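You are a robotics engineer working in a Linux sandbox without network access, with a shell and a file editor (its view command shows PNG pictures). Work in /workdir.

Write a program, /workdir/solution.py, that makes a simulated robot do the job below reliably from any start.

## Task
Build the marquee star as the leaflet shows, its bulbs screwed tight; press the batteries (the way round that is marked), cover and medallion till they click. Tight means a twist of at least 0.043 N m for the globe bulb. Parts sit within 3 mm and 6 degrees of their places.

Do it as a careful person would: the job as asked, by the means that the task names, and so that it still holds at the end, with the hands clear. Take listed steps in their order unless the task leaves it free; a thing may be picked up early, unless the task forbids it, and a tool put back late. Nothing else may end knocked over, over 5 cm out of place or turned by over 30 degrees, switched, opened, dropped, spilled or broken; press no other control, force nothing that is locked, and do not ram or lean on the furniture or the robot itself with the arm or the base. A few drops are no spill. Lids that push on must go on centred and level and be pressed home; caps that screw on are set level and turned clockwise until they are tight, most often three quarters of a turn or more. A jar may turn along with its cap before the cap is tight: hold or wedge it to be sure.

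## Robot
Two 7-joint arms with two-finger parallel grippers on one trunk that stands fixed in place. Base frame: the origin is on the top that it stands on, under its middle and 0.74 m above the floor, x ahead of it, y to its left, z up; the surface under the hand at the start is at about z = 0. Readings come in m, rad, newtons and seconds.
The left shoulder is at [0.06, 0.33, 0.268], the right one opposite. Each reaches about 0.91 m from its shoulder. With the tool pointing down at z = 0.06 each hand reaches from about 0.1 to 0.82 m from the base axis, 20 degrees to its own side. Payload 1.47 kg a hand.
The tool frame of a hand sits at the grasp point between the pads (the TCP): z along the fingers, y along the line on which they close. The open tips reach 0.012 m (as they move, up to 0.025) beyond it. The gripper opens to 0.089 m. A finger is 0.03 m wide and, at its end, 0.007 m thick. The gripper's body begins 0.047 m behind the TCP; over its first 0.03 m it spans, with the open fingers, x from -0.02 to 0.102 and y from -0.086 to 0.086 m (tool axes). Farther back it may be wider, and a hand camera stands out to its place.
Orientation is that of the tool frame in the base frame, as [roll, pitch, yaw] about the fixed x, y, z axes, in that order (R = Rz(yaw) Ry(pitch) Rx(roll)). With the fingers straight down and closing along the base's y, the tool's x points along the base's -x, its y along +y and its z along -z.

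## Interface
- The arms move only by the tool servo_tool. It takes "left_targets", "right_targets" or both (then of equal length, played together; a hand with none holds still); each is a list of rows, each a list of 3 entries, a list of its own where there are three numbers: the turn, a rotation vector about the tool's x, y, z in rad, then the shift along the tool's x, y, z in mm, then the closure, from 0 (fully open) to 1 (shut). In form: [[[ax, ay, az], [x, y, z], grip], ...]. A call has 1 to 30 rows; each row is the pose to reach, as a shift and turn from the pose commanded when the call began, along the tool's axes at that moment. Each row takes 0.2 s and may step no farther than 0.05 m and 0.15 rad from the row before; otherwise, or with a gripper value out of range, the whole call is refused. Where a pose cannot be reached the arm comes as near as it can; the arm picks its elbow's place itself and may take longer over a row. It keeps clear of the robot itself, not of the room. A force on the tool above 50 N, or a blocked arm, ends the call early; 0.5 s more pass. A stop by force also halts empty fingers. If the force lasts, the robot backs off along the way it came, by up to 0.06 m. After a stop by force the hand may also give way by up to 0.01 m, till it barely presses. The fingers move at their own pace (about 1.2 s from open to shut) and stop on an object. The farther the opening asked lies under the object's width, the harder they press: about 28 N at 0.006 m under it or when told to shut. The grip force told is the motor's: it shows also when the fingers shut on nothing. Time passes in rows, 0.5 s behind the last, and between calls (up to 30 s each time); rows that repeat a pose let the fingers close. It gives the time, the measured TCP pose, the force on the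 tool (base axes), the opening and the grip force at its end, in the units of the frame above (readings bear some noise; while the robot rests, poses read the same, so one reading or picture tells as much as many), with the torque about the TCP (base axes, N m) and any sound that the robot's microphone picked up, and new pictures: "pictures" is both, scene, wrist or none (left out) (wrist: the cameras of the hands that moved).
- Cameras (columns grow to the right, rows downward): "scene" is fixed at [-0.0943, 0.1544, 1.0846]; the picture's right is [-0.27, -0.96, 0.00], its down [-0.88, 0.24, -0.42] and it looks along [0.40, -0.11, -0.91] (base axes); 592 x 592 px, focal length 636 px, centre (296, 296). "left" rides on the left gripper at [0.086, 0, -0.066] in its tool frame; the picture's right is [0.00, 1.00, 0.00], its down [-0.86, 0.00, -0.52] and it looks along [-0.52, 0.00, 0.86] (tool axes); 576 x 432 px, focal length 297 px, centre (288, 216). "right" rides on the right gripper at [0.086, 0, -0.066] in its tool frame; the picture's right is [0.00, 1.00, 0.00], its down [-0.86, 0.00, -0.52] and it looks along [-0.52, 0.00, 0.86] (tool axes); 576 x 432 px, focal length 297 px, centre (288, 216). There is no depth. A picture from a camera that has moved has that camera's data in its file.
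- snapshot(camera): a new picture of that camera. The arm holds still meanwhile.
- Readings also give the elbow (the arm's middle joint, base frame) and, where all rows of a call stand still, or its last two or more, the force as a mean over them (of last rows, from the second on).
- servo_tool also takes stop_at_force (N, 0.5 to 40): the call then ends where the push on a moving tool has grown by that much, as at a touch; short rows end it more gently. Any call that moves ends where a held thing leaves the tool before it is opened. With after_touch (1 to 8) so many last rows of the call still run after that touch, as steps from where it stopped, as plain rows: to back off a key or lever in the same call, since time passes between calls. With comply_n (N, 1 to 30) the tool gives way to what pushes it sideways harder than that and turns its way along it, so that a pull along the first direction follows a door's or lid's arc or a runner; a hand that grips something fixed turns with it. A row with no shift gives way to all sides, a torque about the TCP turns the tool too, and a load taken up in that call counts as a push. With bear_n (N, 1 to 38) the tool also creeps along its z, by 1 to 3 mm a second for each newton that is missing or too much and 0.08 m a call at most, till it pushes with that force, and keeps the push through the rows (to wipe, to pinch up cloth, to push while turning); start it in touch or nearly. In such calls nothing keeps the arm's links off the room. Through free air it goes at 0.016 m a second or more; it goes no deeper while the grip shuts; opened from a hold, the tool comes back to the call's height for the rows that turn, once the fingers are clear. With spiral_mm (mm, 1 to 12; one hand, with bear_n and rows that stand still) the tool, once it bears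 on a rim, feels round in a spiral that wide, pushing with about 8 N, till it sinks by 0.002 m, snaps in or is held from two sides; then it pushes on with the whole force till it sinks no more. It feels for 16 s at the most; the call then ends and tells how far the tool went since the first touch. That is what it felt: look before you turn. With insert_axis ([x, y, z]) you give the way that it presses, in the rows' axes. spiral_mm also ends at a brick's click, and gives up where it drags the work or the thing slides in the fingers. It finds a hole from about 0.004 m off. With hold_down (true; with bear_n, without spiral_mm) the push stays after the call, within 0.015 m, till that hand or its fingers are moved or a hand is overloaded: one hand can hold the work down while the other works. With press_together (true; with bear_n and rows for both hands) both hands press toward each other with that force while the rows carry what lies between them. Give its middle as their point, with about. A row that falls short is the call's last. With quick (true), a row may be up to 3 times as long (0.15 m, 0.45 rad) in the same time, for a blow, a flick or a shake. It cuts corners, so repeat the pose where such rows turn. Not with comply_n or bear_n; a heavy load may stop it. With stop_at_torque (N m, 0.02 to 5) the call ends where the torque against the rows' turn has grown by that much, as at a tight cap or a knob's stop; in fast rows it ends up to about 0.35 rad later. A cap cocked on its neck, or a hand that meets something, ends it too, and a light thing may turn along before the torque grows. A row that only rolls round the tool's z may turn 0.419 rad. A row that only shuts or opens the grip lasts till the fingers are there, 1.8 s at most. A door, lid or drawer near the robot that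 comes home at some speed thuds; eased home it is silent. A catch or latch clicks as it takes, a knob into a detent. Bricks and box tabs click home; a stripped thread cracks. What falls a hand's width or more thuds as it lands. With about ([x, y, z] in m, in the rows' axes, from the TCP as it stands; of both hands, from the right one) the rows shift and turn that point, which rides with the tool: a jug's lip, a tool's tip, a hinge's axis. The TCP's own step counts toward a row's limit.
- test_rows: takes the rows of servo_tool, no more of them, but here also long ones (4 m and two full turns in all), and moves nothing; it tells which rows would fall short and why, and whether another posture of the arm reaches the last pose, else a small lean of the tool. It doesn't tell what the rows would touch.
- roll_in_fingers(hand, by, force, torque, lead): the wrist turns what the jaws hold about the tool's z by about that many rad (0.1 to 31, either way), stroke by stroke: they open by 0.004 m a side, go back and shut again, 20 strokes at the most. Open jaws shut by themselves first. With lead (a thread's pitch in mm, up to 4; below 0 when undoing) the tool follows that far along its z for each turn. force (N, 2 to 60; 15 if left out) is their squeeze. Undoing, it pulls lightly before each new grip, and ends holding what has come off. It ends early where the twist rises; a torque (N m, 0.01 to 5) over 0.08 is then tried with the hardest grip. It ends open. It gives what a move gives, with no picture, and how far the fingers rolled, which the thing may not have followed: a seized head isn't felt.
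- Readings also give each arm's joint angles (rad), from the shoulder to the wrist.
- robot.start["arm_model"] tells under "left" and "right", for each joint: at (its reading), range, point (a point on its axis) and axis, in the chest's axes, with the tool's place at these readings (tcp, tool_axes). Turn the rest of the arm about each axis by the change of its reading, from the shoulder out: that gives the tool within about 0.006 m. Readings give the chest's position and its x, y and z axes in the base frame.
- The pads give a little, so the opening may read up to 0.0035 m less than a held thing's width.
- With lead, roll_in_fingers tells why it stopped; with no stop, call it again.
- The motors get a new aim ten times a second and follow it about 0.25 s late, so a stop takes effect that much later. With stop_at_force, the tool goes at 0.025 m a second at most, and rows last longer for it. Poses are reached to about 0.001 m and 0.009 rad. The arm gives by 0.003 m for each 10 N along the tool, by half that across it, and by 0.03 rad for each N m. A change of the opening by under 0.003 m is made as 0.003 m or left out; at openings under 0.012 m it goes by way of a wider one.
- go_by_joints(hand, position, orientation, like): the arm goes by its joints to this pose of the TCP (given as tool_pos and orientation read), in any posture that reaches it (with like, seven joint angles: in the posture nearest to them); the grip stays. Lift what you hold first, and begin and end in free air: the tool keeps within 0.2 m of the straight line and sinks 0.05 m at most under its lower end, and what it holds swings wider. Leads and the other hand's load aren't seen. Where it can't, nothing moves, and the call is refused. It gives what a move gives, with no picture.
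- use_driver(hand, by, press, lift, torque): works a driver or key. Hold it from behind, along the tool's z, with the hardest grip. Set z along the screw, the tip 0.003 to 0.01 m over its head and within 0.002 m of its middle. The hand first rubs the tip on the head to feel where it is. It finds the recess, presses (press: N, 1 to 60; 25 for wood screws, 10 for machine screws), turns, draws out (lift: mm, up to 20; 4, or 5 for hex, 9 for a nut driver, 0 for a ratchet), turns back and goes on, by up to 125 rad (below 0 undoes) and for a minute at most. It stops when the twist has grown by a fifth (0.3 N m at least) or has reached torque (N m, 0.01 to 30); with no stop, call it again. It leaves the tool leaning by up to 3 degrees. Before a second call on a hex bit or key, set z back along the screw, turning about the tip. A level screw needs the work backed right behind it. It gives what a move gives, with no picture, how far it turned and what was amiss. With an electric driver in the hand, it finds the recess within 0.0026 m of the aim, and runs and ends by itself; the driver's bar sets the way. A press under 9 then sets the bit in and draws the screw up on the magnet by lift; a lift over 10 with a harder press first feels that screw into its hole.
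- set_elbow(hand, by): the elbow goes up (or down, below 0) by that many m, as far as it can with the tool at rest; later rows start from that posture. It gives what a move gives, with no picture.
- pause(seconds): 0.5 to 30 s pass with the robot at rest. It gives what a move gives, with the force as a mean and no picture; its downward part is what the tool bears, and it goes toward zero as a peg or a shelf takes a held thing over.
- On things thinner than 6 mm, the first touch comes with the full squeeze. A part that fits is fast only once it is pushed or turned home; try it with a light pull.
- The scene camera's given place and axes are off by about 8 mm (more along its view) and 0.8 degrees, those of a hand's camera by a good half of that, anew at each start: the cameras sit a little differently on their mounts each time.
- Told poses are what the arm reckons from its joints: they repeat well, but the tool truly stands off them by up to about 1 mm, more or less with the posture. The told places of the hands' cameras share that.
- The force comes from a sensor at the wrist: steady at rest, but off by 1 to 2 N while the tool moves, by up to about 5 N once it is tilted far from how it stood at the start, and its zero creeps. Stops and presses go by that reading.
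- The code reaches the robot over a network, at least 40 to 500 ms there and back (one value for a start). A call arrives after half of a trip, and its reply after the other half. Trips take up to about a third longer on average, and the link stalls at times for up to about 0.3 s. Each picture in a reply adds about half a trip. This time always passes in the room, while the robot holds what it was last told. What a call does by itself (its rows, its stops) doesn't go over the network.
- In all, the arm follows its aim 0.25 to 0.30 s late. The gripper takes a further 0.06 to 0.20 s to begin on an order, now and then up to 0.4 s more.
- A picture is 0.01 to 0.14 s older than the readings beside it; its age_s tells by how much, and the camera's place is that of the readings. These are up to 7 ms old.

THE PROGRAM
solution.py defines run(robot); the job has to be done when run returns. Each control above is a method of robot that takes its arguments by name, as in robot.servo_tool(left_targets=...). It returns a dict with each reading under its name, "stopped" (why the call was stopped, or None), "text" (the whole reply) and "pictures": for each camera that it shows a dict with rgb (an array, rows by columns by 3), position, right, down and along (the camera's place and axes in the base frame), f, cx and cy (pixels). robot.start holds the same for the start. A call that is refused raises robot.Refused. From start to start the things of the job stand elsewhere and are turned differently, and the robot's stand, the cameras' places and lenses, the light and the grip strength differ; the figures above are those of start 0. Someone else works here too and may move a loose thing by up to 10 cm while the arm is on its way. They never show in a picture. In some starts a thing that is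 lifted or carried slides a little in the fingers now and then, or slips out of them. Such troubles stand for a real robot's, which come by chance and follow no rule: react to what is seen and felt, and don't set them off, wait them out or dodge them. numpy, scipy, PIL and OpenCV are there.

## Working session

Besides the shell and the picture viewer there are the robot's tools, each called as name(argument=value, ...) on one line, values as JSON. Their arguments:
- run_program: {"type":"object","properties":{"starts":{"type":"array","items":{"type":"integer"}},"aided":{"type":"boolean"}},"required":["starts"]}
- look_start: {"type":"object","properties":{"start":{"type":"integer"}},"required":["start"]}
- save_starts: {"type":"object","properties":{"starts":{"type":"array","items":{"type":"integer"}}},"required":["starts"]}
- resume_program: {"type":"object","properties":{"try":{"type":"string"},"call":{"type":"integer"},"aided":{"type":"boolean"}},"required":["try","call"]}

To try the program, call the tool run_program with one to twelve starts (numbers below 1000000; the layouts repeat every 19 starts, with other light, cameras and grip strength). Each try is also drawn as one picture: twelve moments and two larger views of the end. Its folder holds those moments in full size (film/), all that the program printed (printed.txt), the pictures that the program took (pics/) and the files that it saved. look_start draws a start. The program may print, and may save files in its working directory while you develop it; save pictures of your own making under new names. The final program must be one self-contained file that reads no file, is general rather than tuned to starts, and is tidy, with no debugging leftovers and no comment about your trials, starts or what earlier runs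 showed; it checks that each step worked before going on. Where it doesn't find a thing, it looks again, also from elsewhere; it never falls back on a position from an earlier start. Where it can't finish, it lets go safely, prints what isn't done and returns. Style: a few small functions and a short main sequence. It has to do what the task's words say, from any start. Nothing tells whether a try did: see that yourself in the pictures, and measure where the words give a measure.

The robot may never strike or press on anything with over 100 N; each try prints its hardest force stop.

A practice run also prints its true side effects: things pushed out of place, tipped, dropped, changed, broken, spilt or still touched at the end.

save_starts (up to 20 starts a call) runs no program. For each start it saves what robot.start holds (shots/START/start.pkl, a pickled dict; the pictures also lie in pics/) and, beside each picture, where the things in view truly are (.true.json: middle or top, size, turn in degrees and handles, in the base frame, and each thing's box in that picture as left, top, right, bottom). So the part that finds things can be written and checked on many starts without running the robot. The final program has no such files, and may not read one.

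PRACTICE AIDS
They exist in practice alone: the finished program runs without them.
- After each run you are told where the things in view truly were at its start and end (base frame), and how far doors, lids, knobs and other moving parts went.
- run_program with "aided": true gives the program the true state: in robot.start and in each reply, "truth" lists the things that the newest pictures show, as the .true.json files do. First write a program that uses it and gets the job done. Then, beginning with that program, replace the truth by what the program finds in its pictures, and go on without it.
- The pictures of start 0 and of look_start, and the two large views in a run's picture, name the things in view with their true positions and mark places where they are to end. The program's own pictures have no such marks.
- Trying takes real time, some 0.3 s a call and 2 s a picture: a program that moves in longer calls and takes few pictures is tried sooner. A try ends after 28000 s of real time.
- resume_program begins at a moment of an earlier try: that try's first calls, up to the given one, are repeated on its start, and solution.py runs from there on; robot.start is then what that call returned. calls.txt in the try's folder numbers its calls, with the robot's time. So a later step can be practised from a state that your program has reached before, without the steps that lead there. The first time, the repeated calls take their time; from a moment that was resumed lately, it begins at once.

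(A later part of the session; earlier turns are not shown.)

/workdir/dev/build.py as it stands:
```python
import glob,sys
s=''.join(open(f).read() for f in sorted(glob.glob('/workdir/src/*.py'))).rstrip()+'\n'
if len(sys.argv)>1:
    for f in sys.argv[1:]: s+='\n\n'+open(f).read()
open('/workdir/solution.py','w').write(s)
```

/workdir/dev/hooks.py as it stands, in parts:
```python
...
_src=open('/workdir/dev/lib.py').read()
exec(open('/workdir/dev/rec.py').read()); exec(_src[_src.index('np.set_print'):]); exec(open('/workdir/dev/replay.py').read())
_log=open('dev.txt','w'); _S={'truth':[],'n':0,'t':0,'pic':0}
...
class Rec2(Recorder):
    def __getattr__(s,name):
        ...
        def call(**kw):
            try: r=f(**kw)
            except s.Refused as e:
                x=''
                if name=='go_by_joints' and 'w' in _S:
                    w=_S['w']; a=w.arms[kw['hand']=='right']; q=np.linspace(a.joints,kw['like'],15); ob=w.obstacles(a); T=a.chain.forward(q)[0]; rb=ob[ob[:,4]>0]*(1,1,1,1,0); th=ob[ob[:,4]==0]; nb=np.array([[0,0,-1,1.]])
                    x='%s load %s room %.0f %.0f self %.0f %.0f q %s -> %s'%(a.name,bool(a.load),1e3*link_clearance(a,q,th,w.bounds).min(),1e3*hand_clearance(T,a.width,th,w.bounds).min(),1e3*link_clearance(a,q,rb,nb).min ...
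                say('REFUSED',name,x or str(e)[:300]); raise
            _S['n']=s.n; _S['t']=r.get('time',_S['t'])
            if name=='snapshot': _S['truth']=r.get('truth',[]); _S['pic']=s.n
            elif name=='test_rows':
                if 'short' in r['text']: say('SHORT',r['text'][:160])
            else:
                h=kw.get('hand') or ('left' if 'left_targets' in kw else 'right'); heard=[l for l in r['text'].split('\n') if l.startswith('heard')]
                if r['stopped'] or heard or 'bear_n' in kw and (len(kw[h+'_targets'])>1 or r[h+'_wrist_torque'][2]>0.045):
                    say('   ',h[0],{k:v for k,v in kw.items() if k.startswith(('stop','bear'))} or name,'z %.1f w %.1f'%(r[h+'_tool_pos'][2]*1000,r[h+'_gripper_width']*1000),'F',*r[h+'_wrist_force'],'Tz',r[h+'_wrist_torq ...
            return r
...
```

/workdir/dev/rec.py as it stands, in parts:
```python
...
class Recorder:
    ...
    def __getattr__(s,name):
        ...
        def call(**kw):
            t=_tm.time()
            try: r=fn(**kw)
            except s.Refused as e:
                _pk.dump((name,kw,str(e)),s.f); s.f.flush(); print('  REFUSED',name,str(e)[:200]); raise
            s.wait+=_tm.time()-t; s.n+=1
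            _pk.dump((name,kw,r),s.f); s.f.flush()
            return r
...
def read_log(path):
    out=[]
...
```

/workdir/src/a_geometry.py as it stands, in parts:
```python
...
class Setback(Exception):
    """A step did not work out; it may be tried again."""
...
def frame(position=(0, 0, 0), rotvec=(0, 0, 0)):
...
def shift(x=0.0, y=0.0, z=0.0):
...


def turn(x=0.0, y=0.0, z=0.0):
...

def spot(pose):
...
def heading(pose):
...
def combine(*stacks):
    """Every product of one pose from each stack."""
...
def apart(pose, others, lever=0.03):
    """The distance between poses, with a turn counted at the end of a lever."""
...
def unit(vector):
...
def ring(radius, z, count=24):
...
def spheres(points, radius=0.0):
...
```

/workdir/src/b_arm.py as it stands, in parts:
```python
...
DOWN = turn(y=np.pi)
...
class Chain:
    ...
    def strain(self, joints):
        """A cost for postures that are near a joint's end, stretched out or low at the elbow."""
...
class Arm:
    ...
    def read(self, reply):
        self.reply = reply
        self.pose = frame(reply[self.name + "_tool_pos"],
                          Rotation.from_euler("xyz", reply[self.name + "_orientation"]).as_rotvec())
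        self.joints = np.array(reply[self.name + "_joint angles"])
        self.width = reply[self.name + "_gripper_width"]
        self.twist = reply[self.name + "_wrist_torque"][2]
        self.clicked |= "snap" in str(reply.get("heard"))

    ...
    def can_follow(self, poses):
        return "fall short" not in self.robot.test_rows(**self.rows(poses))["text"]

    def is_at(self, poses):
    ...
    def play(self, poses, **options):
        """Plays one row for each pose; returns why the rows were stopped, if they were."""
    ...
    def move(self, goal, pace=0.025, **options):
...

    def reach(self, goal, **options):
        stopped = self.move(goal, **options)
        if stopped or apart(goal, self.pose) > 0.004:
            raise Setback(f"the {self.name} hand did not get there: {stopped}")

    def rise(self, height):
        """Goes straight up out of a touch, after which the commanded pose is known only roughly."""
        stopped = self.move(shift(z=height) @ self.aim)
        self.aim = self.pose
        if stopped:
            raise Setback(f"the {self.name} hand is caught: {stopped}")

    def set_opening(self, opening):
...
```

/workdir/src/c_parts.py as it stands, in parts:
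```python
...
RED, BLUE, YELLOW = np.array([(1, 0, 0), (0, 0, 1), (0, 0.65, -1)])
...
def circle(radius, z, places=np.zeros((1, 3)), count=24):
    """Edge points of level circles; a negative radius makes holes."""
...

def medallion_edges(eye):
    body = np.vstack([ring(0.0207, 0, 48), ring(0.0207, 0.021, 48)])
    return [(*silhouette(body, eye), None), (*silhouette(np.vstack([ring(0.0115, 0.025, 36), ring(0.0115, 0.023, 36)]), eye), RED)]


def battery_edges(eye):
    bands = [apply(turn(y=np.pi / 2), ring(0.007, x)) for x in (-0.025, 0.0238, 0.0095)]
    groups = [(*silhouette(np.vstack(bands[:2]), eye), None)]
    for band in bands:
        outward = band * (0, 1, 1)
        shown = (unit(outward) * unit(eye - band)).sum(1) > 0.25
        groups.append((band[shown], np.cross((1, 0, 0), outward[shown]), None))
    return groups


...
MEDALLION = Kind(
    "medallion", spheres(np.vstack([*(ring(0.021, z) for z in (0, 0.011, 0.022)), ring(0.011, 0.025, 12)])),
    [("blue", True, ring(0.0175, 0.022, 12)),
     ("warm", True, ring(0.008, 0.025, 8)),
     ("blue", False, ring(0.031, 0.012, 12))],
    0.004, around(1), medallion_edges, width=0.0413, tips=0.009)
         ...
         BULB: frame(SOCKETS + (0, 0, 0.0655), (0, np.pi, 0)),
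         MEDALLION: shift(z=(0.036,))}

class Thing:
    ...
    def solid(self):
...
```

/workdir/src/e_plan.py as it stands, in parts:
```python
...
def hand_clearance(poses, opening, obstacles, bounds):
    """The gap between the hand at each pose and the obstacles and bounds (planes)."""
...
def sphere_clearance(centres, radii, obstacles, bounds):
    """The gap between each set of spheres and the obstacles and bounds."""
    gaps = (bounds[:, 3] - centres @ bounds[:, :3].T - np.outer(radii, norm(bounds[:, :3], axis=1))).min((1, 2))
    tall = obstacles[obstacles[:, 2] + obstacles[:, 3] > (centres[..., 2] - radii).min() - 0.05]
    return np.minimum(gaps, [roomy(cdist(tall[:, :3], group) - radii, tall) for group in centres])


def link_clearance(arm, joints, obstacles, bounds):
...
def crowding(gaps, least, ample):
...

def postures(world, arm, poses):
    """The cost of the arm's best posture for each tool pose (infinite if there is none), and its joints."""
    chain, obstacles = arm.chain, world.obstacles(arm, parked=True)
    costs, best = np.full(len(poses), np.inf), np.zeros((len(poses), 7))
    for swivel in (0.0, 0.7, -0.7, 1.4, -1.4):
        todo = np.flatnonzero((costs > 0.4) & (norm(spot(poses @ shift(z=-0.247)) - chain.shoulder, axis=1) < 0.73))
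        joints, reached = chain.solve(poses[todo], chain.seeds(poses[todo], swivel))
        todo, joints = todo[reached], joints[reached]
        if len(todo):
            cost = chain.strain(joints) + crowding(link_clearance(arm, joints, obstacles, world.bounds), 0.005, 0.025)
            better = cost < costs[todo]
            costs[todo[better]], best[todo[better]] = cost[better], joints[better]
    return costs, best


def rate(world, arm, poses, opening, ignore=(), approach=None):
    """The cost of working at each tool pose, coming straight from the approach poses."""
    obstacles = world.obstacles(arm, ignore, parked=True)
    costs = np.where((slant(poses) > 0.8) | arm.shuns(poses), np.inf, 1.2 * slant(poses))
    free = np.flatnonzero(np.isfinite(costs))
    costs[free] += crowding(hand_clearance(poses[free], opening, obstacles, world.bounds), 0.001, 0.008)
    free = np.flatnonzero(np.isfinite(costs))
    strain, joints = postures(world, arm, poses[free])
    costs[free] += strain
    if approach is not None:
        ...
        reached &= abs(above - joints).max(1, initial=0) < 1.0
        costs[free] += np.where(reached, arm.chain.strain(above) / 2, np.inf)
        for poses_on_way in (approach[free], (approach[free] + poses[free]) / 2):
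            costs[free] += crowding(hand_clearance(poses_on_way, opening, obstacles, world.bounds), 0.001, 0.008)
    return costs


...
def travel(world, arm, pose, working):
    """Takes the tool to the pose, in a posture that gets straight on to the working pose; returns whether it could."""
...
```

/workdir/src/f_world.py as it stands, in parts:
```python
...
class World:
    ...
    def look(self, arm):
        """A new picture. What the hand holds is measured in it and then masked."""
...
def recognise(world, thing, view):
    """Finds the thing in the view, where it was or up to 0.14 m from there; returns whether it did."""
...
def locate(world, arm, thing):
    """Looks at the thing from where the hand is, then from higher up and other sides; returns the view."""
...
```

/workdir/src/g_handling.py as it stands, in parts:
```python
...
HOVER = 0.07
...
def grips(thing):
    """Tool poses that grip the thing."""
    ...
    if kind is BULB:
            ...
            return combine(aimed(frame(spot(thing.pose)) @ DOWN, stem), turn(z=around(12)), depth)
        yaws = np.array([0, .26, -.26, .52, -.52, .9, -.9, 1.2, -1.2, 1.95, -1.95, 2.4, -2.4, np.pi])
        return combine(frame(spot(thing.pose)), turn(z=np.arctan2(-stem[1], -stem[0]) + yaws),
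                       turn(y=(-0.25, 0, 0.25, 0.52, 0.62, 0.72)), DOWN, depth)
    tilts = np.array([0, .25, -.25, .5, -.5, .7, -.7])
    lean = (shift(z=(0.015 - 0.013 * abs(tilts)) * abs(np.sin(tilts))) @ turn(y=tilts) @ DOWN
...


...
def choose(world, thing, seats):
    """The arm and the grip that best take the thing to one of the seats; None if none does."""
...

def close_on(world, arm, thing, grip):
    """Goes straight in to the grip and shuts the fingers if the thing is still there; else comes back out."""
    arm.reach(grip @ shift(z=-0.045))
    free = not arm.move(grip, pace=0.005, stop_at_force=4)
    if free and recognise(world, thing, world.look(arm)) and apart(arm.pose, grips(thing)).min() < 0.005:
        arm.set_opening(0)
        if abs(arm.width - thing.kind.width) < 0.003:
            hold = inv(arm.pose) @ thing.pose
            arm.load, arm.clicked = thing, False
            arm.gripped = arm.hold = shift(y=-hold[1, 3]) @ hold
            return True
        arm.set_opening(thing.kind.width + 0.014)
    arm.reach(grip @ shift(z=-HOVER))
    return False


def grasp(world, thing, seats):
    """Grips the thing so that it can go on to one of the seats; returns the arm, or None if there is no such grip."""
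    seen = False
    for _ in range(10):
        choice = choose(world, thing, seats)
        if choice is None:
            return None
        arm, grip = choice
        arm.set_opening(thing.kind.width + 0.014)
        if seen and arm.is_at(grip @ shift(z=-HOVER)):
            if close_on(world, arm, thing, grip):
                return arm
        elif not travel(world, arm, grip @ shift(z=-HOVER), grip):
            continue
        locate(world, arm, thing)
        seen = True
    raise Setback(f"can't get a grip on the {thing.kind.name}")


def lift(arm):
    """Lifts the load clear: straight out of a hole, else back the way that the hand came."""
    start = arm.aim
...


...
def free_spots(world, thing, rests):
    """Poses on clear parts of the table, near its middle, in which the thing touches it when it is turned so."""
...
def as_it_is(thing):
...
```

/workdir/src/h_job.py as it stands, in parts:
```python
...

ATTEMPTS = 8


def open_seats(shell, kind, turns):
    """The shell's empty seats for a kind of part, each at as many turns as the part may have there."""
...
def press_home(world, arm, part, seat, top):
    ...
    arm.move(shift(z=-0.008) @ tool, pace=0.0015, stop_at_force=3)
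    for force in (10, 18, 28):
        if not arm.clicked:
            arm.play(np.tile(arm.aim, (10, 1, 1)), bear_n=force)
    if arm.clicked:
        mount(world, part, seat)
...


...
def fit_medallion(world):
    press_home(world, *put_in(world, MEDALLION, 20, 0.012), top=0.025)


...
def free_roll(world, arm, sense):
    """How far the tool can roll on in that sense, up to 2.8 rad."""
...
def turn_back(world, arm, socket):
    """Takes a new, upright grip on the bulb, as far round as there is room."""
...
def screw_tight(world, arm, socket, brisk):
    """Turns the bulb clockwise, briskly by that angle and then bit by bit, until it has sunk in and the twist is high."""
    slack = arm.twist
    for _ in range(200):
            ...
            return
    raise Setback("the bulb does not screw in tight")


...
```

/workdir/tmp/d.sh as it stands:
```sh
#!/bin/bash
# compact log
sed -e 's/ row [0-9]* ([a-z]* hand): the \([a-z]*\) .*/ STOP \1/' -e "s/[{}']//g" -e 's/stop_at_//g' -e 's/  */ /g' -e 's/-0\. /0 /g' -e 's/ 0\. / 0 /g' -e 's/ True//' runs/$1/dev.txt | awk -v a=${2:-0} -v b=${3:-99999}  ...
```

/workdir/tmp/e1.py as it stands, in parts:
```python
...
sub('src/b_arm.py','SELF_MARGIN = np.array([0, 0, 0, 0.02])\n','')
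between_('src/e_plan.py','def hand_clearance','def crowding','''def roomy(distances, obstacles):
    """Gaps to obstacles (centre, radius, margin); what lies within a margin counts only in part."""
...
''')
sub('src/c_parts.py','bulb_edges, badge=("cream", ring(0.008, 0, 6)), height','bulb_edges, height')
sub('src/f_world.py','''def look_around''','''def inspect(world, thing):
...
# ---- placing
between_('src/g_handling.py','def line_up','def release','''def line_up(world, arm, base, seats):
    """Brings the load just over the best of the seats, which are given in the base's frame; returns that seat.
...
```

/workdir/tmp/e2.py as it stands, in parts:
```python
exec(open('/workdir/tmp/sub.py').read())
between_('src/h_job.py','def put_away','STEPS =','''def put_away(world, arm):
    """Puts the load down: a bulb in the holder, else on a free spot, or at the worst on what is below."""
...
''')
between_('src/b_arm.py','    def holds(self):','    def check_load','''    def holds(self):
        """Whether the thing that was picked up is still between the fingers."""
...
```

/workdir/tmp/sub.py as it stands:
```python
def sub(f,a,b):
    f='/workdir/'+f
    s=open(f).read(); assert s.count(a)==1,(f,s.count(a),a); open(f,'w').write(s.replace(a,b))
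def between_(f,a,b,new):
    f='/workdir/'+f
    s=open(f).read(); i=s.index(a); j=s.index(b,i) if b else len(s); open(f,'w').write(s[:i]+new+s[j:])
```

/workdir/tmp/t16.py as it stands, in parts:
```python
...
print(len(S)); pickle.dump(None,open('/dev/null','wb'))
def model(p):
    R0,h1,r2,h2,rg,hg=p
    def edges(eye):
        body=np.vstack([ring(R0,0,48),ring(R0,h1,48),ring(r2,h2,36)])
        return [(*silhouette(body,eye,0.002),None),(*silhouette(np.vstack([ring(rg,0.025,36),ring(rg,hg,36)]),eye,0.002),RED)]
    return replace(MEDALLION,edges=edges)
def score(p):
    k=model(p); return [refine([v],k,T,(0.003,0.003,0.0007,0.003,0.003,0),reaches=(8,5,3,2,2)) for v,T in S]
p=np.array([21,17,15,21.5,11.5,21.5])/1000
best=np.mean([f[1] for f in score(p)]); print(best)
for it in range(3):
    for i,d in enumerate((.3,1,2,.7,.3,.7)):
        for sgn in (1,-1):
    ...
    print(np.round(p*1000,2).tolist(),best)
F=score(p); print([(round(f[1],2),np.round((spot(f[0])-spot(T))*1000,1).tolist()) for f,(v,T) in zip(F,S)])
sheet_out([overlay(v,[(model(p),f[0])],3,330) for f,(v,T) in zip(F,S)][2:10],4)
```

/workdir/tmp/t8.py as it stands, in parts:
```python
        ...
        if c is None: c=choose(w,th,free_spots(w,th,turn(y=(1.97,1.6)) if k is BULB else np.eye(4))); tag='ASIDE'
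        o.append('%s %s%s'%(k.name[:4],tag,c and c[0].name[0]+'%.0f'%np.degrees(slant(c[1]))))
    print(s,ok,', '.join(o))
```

View /workdir/tmp/m.png

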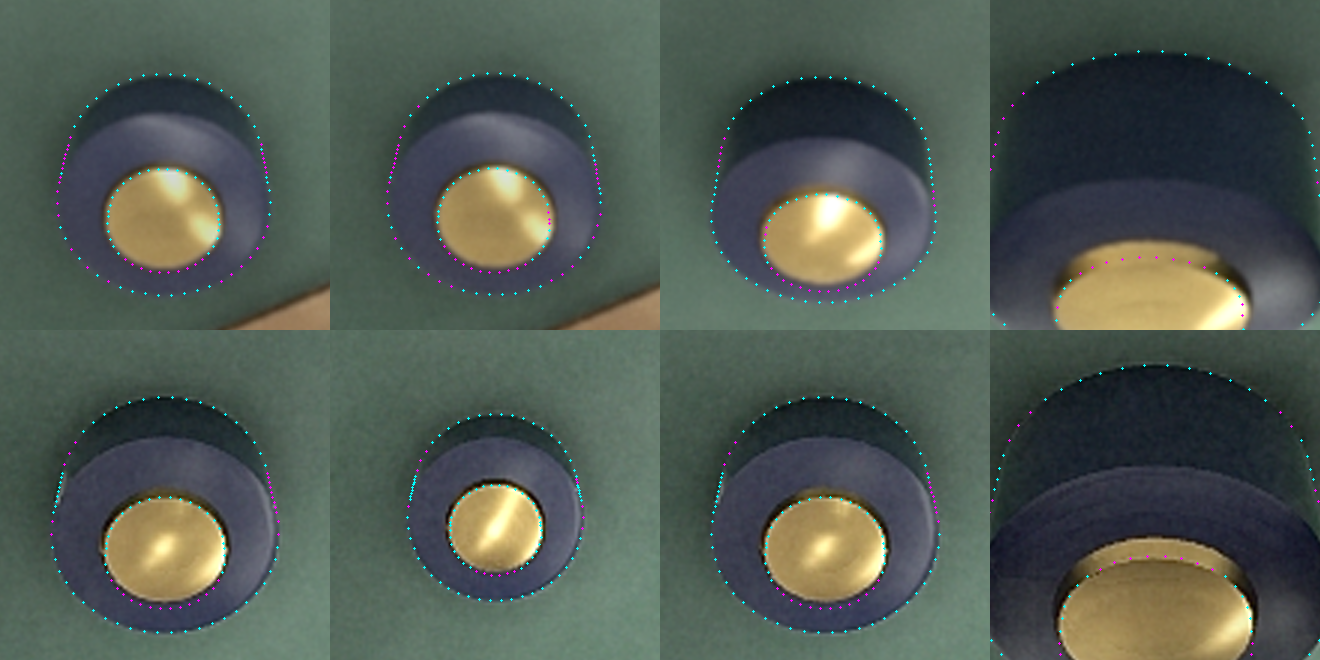

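```bash
cd /workdir && export OMP_NUM_THREADS=1 OPENBLAS_NUM_THREADS=1 && python - <<'E'
exec(open('/workdir/tmp/sub.py').read())
between_('tmp/t16.py','def model(p):','def score','''def model(p):
    R0,h1,rg,hg=p
    def edges(eye):
        groups=[]
        for radius,z,lo,hi,inside in ((R0,0,0.35,2,None),(R0,h1,-2,2,None),(rg,hg,-2,0.3,RED)):
            points,along=circle(radius,z,count=40); facing=(unit(points*(1,1,0))*unit(eye-points)).sum(1)
            shown=(facing>lo*0.3)&(facing<hi*0.5); groups.append((points[shown],along[shown],inside))
        return groups
    return replace(MEDALLION,edges=edges)
''')
sub('tmp/t16.py','np.array([21,17,15,21.5,11.5,21.5])','np.array([21,18,11,23.5])')
sub('tmp/t16.py','(.3,1,2,.7,.3,.7)','(.3,.6,.3,.6)')
sub('tmp/t16.py',"print([(round(f[1],2),np.round((spot(f[0])-spot(T))*1000,1).tolist())","print([(float(round(f[1],2)),np.round((spot(f[0])-spot(T))*1000,1).tolist())")
E
python tmp/t16.py
```

```text
14
0.749215410207799
[20.7, 19.2, 10.7, 23.5] 0.9018282312925169
[20.7, 19.2, 10.7, 23.5] 0.9018282312925169
[20.7, 19.2, 10.7, 23.5] 0.9018282312925169
[(0.82, [-0.8, 0.4, -0.0]), (0.86, [-0.5, 0.9, 0.1]), (0.86, [-0.7, 0.7, -0.0]), (0.8, [-0.4, 0.7, -0.0]), (0.98, [0.5, 1.6, 0.1]), (0.83, [0.3, 1.7, -0.7]), (0.91, [-0.5, -0.3, 0.4]), (0.99, [-0.7, -0.0, 0.6]), (0.95, [-0.7, -0.2, 0.4]), (0.91, [-0.3, -0.3, 0.1]), (0.98, [-0.6, -0.1, 0.5]), (0.89, [-0.7, -0.0, -0.2]), (0.94, [-0.6, -0.2, 0.3]), (0.89, [-0.5, -0.0, -0.2])]
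```

```bash
cd /workdir && export OMP_NUM_THREADS=1 OPENBLAS_NUM_THREADS=1 && bash tmp/d.sh 014_start8 60 150 | grep "see\|hold\|lower" | cut -c1-125; bash tmp/d.sh 014_start2 1100 1400 | grep -A12 "lower" | cut -c1-125 | head -16; ls runs/014_start8/v0*shell.jpg | head -3
```

```text
 63 98 see battery sup 0.65 [ 169.1 -41. 11. 0 0. -124.4] moved 2.6 err 1/0/1
 66 103 see battery sup 0.75 [ 169.9 -40.6 11. 0 0. -124.5] moved 0.9 err 1/0/1
 73 111 hold battery sup 0.86 change [-1.1 0.5 0.9 -1.1 -0.4 -0.8] err 1/-1/0
 73 111 see shell sup 1.00 [341.3 175.6 0 0. 0 2. ] moved 0.5 err 1/0/1
 76 122 hold battery sup 0.84 change [ 1.5 0 -1.6 0 1.7 0.2] err 1/1/1
 76 122 see shell sup 0.88 [341.6 175.4 0 0. 0 1.9] moved 0.3 err 1/0/1
 78 126 lower: over seat 1.3 off [ 0.1 0.1 1.3 0.4 -0.2 -0.1] aim-pose [-0.1 -0.6 -0.2 0.2 0 0 ]
 90 143 see battery sup 0.78 [207.9 -66.5 11. 0 0. 55.5] moved 1.8 err 1/0/1
 93 147 see battery sup 0.70 [207.1 -66.9 11. 0 0. 55.7] moved 0.9 err 1/0/1
100 157 hold battery sup 0.93 change [ 0.8 -0.1 0.3 0 1.7 -0.6] err 1/0/0
100 157 see shell sup 0.99 [341. 175.5 0 0. 0 1.8] moved 0.5 err 1/0/1
103 161 hold battery sup 0.97 change [-0.2 0 -0.8 0 -0.6 0.2] err 2/1/1
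103 161 see shell sup 0.61 [341. 175.6 0 0. 0 1.8] moved 0.2 err 1/-0/1
105 166 lower: over seat 1.6 off [ 0 -0.5 1.6 -0.1 0.1 -0.1] aim-pose [-0.1 0.2 0 -0.1 0 -0.1]
116 181 see cover sup 0.42 [ 184.7 -136. 0 0. 0 76.2] moved 75.6 err 2/-0/0
123 191 see cover sup 0.91 [ 186.2 -136. 0 0. 0 76.3] moved 1.4 err 1/0/0
126 195 see cover sup 0.59 [ 186.9 -135.8 0 0. 0 76.3] moved 0.8 err 1/0/0
133 203 hold cover sup 0.76 change [ 1.1 0.2 -1. 0 -1.2 0 ] err 2/0/-0
133 203 see shell sup 1.00 [341.6 175.2 0 0. 0 1.8] moved 0.7 err 2/-0/1
136 211 hold cover sup 0.84 change [ 0 0.1 0.3 0 1.4 0 ] err 1/1/-0
136 211 see shell sup 0.79 [341.8 175. 0 0. 0 1.8] moved 0.3 err 2/0/1
138 214 lower: over seat 10.7 off [ 0.1 0.2 10.7 0.2 -0.1 0 ] aim-pose [ 0.8 0.1 0.4 0.1 -0.1 -0.1]
143 217 hold cover sup 0.69 change [-1.7 0.2 1.6 -0.1 -1. -0.3] err 1/-1/0
143 217 see shell sup 1.00 [341.5 175.6 0 0. 0 1.8] moved 0.7 err 1/0/1
146 225 hold cover sup 0.80 change [ 1.3 -0.3 -1.2 0.1 0.8 0.3] err 1/1/1
146 225 see shell sup 0.47 [341.6 175.1 0 0. 0 1.8] moved 0.5 err 2/0/1
148 230 lower: over seat 2.2 off [0 0.1 2.2 -0.1 0 -0.1] aim-pose [-0.1 0.1 -0.2 -0.2 0.1 -0.1]
1283 2075 lower: over seat 7.0 off [ 0.6 -0.2 7. -0.1 0.1 0 ] aim-pose [-0.5 0.2 0 0 0.1 -0.1]
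1288 2082 l force: 3 z 90.4 w 0.0 F -0.7 0.0 2.7 Tz 0.02 q7 0.75 STOP force
1289 2084 l bear_n: 10 z 90.4 w 0.0 F -2.4 2.2 9.5 Tz 0.03 q7 0.75 
1290 2087 l bear_n: 18 z 90.1 w 0.0 F -5.2 1.4 16.7 Tz 0.02 q7 0.75 
1291 2090 l bear_n: 28 z 89.9 w 0.0 F -10.1 2.9 27.5 Tz 0.02 q7 0.75 
1292 2091 SETBACK in fit_medallion : the medallion did not click
1292 2091 == clear_hands
1294 2094 == survey
1337 2145 parts leaflet 493 317 0; shell 301 244 0; holder 330 -55 0; battery rest 199 28 0; medallion 301 247 36
1337 2145 == fit_medallion
1337 2145 choose medallion [301.2 246.9 36. ] (right, tilt 0) 0.8s
1342 2168 see medallion sup 0.58 [301.9 246.8 36. 0 0. 0 ] moved 0.6 err 1/-4/0
1342 2168 choose medallion [301.9 246.8 36. ] (right, tilt 0) 0.8s
runs/014_start8/v073_shell.jpg
runs/014_start8/v076_shell.jpg
```

```bash
cd /workdir && export OMP_NUM_THREADS=1 OPENBLAS_NUM_THREADS=1 && python - <<'E'
import glob,re,collections
exec(open('/workdir/dev/rec.py').read())
C=collections.Counter()
for f in glob.glob('runs/01[134]*/log.pkl'):
    for name,kw,r in read_log(f):
        if name=='test_rows' and not isinstance(r,str): C[re.sub(r'[-0-9.]+(, [-0-9.]+)*','N',r['text'])[:330]]+=1
for k,v in C.most_common(8): print(v,k)
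E
cat > tmp/e3.py <<'E'
exec(open('/workdir/tmp/sub.py').read())
between_('src/c_parts.py','def medallion_edges','def battery_edges','''def medallion_edges(eye):
    points, along = circle(1, 0, count=40)
    facing = points @ unit(eye)
    return [(points[shown] * radius + (0, 0, z), along[shown], inside) for radius, z, shown, inside
            in ((0.0207, 0, facing > 0.2, None), (0.0207, 0.0192, facing < 2, None), (0.0107, 0.0235, facing < 0.15, RED))]


''')
sub('src/c_parts.py','for z in (0, 0.011, 0.022)), ring(0.011, 0.025, 12)','for z in (0, 0.01, 0.02)), ring(0.011, 0.024, 12)')
sub('src/c_parts.py','ring(0.0175, 0.022, 12)),\n     ("warm", True, ring(0.008, 0.025, 8))','ring(0.017, 0.02, 12)),\n     ("warm", True, ring(0.0075, 0.0235, 8))')
sub('src/c_parts.py','MEDALLION: shift(z=(0.036,))','MEDALLION: shift(z=(0.041,))')
sub('src/h_job.py','MEDALLION, 20, 0.012), top=0.025','MEDALLION, 20, 0.0035), top=0.024')
between_('src/b_arm.py','    def reach(','    def rise(','''    def reach(self, goal, **options):
        for _ in range(2):
            if self.move(goal, **options):
                break
            if apart(goal, self.pose) < 0.004:
                return
            self.aim = self.pose
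        raise Setback(f"the {self.name} hand did not get there: {self.reply['stopped']}")

''')
sub('src/b_arm.py','''        self.twist = reply[self.name + "_wrist_torque"][2]
''','''        self.force, self.twist = np.array(reply[self.name + "_wrist_force"]), reply[self.name + "_wrist_torque"][2]
''')
sub('src/h_job.py','''    for force in (10, 18, 28):
        if not arm.clicked:
            arm.play(np.tile(arm.aim, (10, 1, 1)), bear_n=force)
''','''    for force in (10, 16, 22, 28, 34):
        if not arm.clicked:
            eased = shift(*GIVE * arm.force[:2]) @ arm.aim
            arm.play(np.tile(eased, (10, 1, 1)), bear_n=force)
''')
sub('src/h_job.py','ATTEMPTS = 8\n','ATTEMPTS = 8\nGIVE = 0.00015    # how far the tool gives sideways, for each newton\nTIGHT = 0.085     # N m; twice the twist that is asked for\n')
between_('src/h_job.py','    slack = arm.twist','    raise Setback("the bulb does not screw','''    twists, twist = [arm.twist], 0.0
    for _ in range(200):
        if free_roll(world, arm, 1) < 0.4:
            turn_back(world, arm, socket)
        start, guard = arm.pose, {"stop_at_torque": 0.1} if brisk > 0.3 else {}
        step = 0.04 if twist > 0.3 * TIGHT and not guard else 0.14
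        angles = np.arange(step, max(step + 0.01, min(free_roll(world, arm, 1), brisk) * bool(guard)), step)
        stopped = arm.play(socket @ turn(z=angles) @ inv(socket) @ arm.aim, bear_n=3, **guard)
        brisk = 0 if stopped else brisk - heading(inv(start) @ arm.pose)
        twist = arm.twist - np.median(twists)
        twists.append(arm.twist)
        if twist > TIGHT:
            if spot(arm.pose @ arm.hold)[2] > spot(socket)[2]:
                break
            return
''')
sub('src/e_plan.py','''        costs[free] += np.where(reached, arm.chain.strain(above) / 2, np.inf)
''','''        costs[free] += np.where(reached, posture_costs(arm, above, obstacles, world.bounds) / 2, np.inf)
''')
sub('src/e_plan.py','''def postures(world''','''def posture_costs(arm, joints, obstacles, bounds):
    return arm.chain.strain(joints) + crowding(link_clearance(arm, joints, obstacles, bounds), 0.005, 0.025)


def postures(world''')
sub('src/e_plan.py','''        if len(todo):
            cost = chain.strain(joints) + crowding(link_clearance(arm, joints, obstacles, world.bounds), 0.005, 0.025)
            better = cost < costs[todo]
            costs[todo[better]], best[todo[better]] = cost[better], joints[better]
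''','''        cost = posture_costs(arm, joints, obstacles, world.bounds)
        better = cost < costs[todo]
        costs[todo[better]], best[todo[better]] = cost[better], joints[better]
''')
sub('src/e_plan.py','(centres[..., 2] - radii).min() - 0.05]','(centres[..., 2] - radii).min(initial=1) - 0.05]')
sub('src/g_handling.py','''        return combine(frame(spot(thing.pose)), turn(z=np.arctan2(-stem[1], -stem[0]) + yaws),
                       turn(y=(-0.25, 0, 0.25, 0.52, 0.62, 0.72)), DOWN, depth)
''','''        poses = combine(frame(spot(thing.pose)), turn(z=np.arctan2(-stem[1], -stem[0]) + yaws),
                        turn(y=(-0.25, 0, 0.25, 0.52, 0.62, 0.72)), DOWN, depth)
        return poses[hand_clearance(poses, kind.width + 0.004, spheres(thing.solid()[2:]), np.zeros((0, 4))) > 0.001]
''')
sub('src/g_handling.py','[0, .26, -.26, .52, -.52, .9, -.9, 1.2, -1.2, 1.95, -1.95, 2.4, -2.4, np.pi]','[0, .26, -.26, .52, -.52, .75, -.75, 1.57, -1.57, 2.4, -2.4, 2.8, -2.8, np.pi]')
between_('src/g_handling.py','def close_on','def lift','''def close_on(world, arm, thing, grip):
    """Goes straight in to the grip and shuts the fingers if the thing is still there; else comes back out."""
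    arm.reach(grip @ shift(z=-0.045))
    blocked = arm.move(grip, pace=0.005, stop_at_force=4)
    if recognise(world, thing, world.look(arm)) and apart(arm.pose, grips(thing)).min() < 0.005 and not blocked:
        arm.set_opening(0)
        if abs(arm.width - thing.kind.width) < 0.003:
            hold = inv(arm.pose) @ thing.pose
            arm.load, arm.clicked = thing, False
            arm.gripped = arm.hold = shift(y=-hold[1, 3]) @ hold
            return True
        blocked = True
        arm.set_opening(thing.kind.width + 0.014)
    arm.barred += [grip] * bool(blocked)
    arm.reach(grip @ shift(z=-HOVER))
    return False


def grasp(world, thing, seats):
    """Grips the thing so that it can go on to one of the seats; returns the arm, or None if there is no such grip."""
    seen = False
    for _ in range(12):
        choice = choose(world, thing, seats)
        if choice is None:
            return None
        arm, grip = choice
        ready = seen and arm.is_at(grip @ shift(z=-HOVER))
        arm.set_opening(thing.kind.width + 0.014)
        if travel(world, arm, grip @ shift(z=-HOVER), grip):
            if ready and close_on(world, arm, thing, grip):
                return arm
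            locate(world, arm, thing)
            seen = True
    raise Setback(f"can't get a grip on the {thing.kind.name}")


''')
E
python tmp/e3.py && python dev/build.py dev/hooks.py && (python tmp/t8.py runs/013_start{0,1,2,3} runs/014_start{8,9} > tmp/o1.txt 2>&1 &  python tmp/t8.py runs/013_start{4,5,6,7} runs/014_start10 > tmp/o2.txt 2>&1; wait); cat tmp/o1.txt tmp/o2.txt | sed 's/wall.*cal [0-9.]* [-0-9/]* //' | cut -c1-220
```

```text
834 every row is in reach
6 right hand would fall short: row N (row N: the arm would meet the other arm; short by N m and N rad; no clear posture reaches the last pose from here; it does with the tool turned by [N] rad about the base axes)
_start0 True face l0, batt r0, batt r0, cove l0, meda r0, bulb l30, bulb r30, bulb r41, bulb ASIDENone, bulb r30
_start1 True face r0, batt l40, batt l14, cove r29, meda r0, bulb ASIDEr0, bulb r0, bulb r30, bulb r30, bulb r30
_start2 True face l0, batt r0, batt r0, cove r0, meda l0, bulb ASIDEl14, bulb ASIDEr0, bulb r30, bulb l36, bulb ASIDEl0
_start3 True face r29, batt l0, batt l0, cove r14, meda l14, bulb l30, bulb l30, bulb r14, bulb ASIDEr14, bulb ASIDEr0
_start8 True face l0, batt l0, batt l0, cove l14, meda r14, bulb ASIDENone, bulb ASIDEl30, bulb l41, bulb r36, bulb r30
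_start9 True face l0, batt l0, batt l0, cove r0, meda r0, bulb l41, bulb ASIDENone, bulb r0, bulb ASIDENone, bulb l30
_start4 True face l14, batt r0, batt r0, cove l14, meda l29, bulb r30, bulb ASIDEr0, bulb ASIDEl36, bulb r30, bulb r41
_start5 True face l0, batt r0, batt r0, cove r14, meda l40, bulb l30, bulb l30, bulb r30, bulb l30, bulb r30
_start6 True face l0, batt l0, batt r0, cove r14, meda r0, bulb r30, bulb l30, bulb r36, bulb r36, bulb ASIDEr14
_start7 True face l14, batt l0, batt l0, cove ASIDEr14, meda r0, bulb r30, bulb r30, bulb ASIDEl14, bulb ASIDEr14, bulb l30
start10 True face l0, batt r14, batt r0, cove l0, meda l0, bulb r30, bulb ASIDEl0, bulb ASIDEr30, bulb r30, bulb r36
```

```bash
cd /workdir && export OMP_NUM_THREADS=1 OPENBLAS_NUM_THREADS=1 && python - <<'E'
exec(open('/workdir/tmp/sub.py').read())
sub('dev/rec.py',"; print('  REFUSED',name,str(e)[:200]); raise","; raise")
sub('dev/hooks.py',"(len(kw[h+'_targets'])>1 or r[h+'_wrist_torque'][2]>0.045)","(kw['bear_n']>3 or r[h+'_wrist_torque'][2]>0.07)")
sub('tmp/t8.py',"        o.append(","        if c is None: c=choose(w,th,free_spots(w,th,as_it_is(th))); tag='ASIS'\n        o.append(")
E
python dev/build.py dev/hooks.py; python tmp/t8.py runs/013_start0 runs/014_start{8,9} | sed 's/wall.*cal [0-9.]* [-0-9/]* //'
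```

```text
_start0 True face l0, batt r0, batt r0, cove l0, meda r0, bulb l30, bulb r30, bulb r41, bulb ASISNone, bulb r30
_start8 True face l0, batt l0, batt l0, cove l14, meda r14, bulb ASISNone, bulb ASIDEl30, bulb l41, bulb r36, bulb r30
_start9 True face l0, batt l0, batt l0, cove r0, meda r0, bulb l41, bulb ASISl0, bulb r0, bulb ASISNone, bulb l30
```

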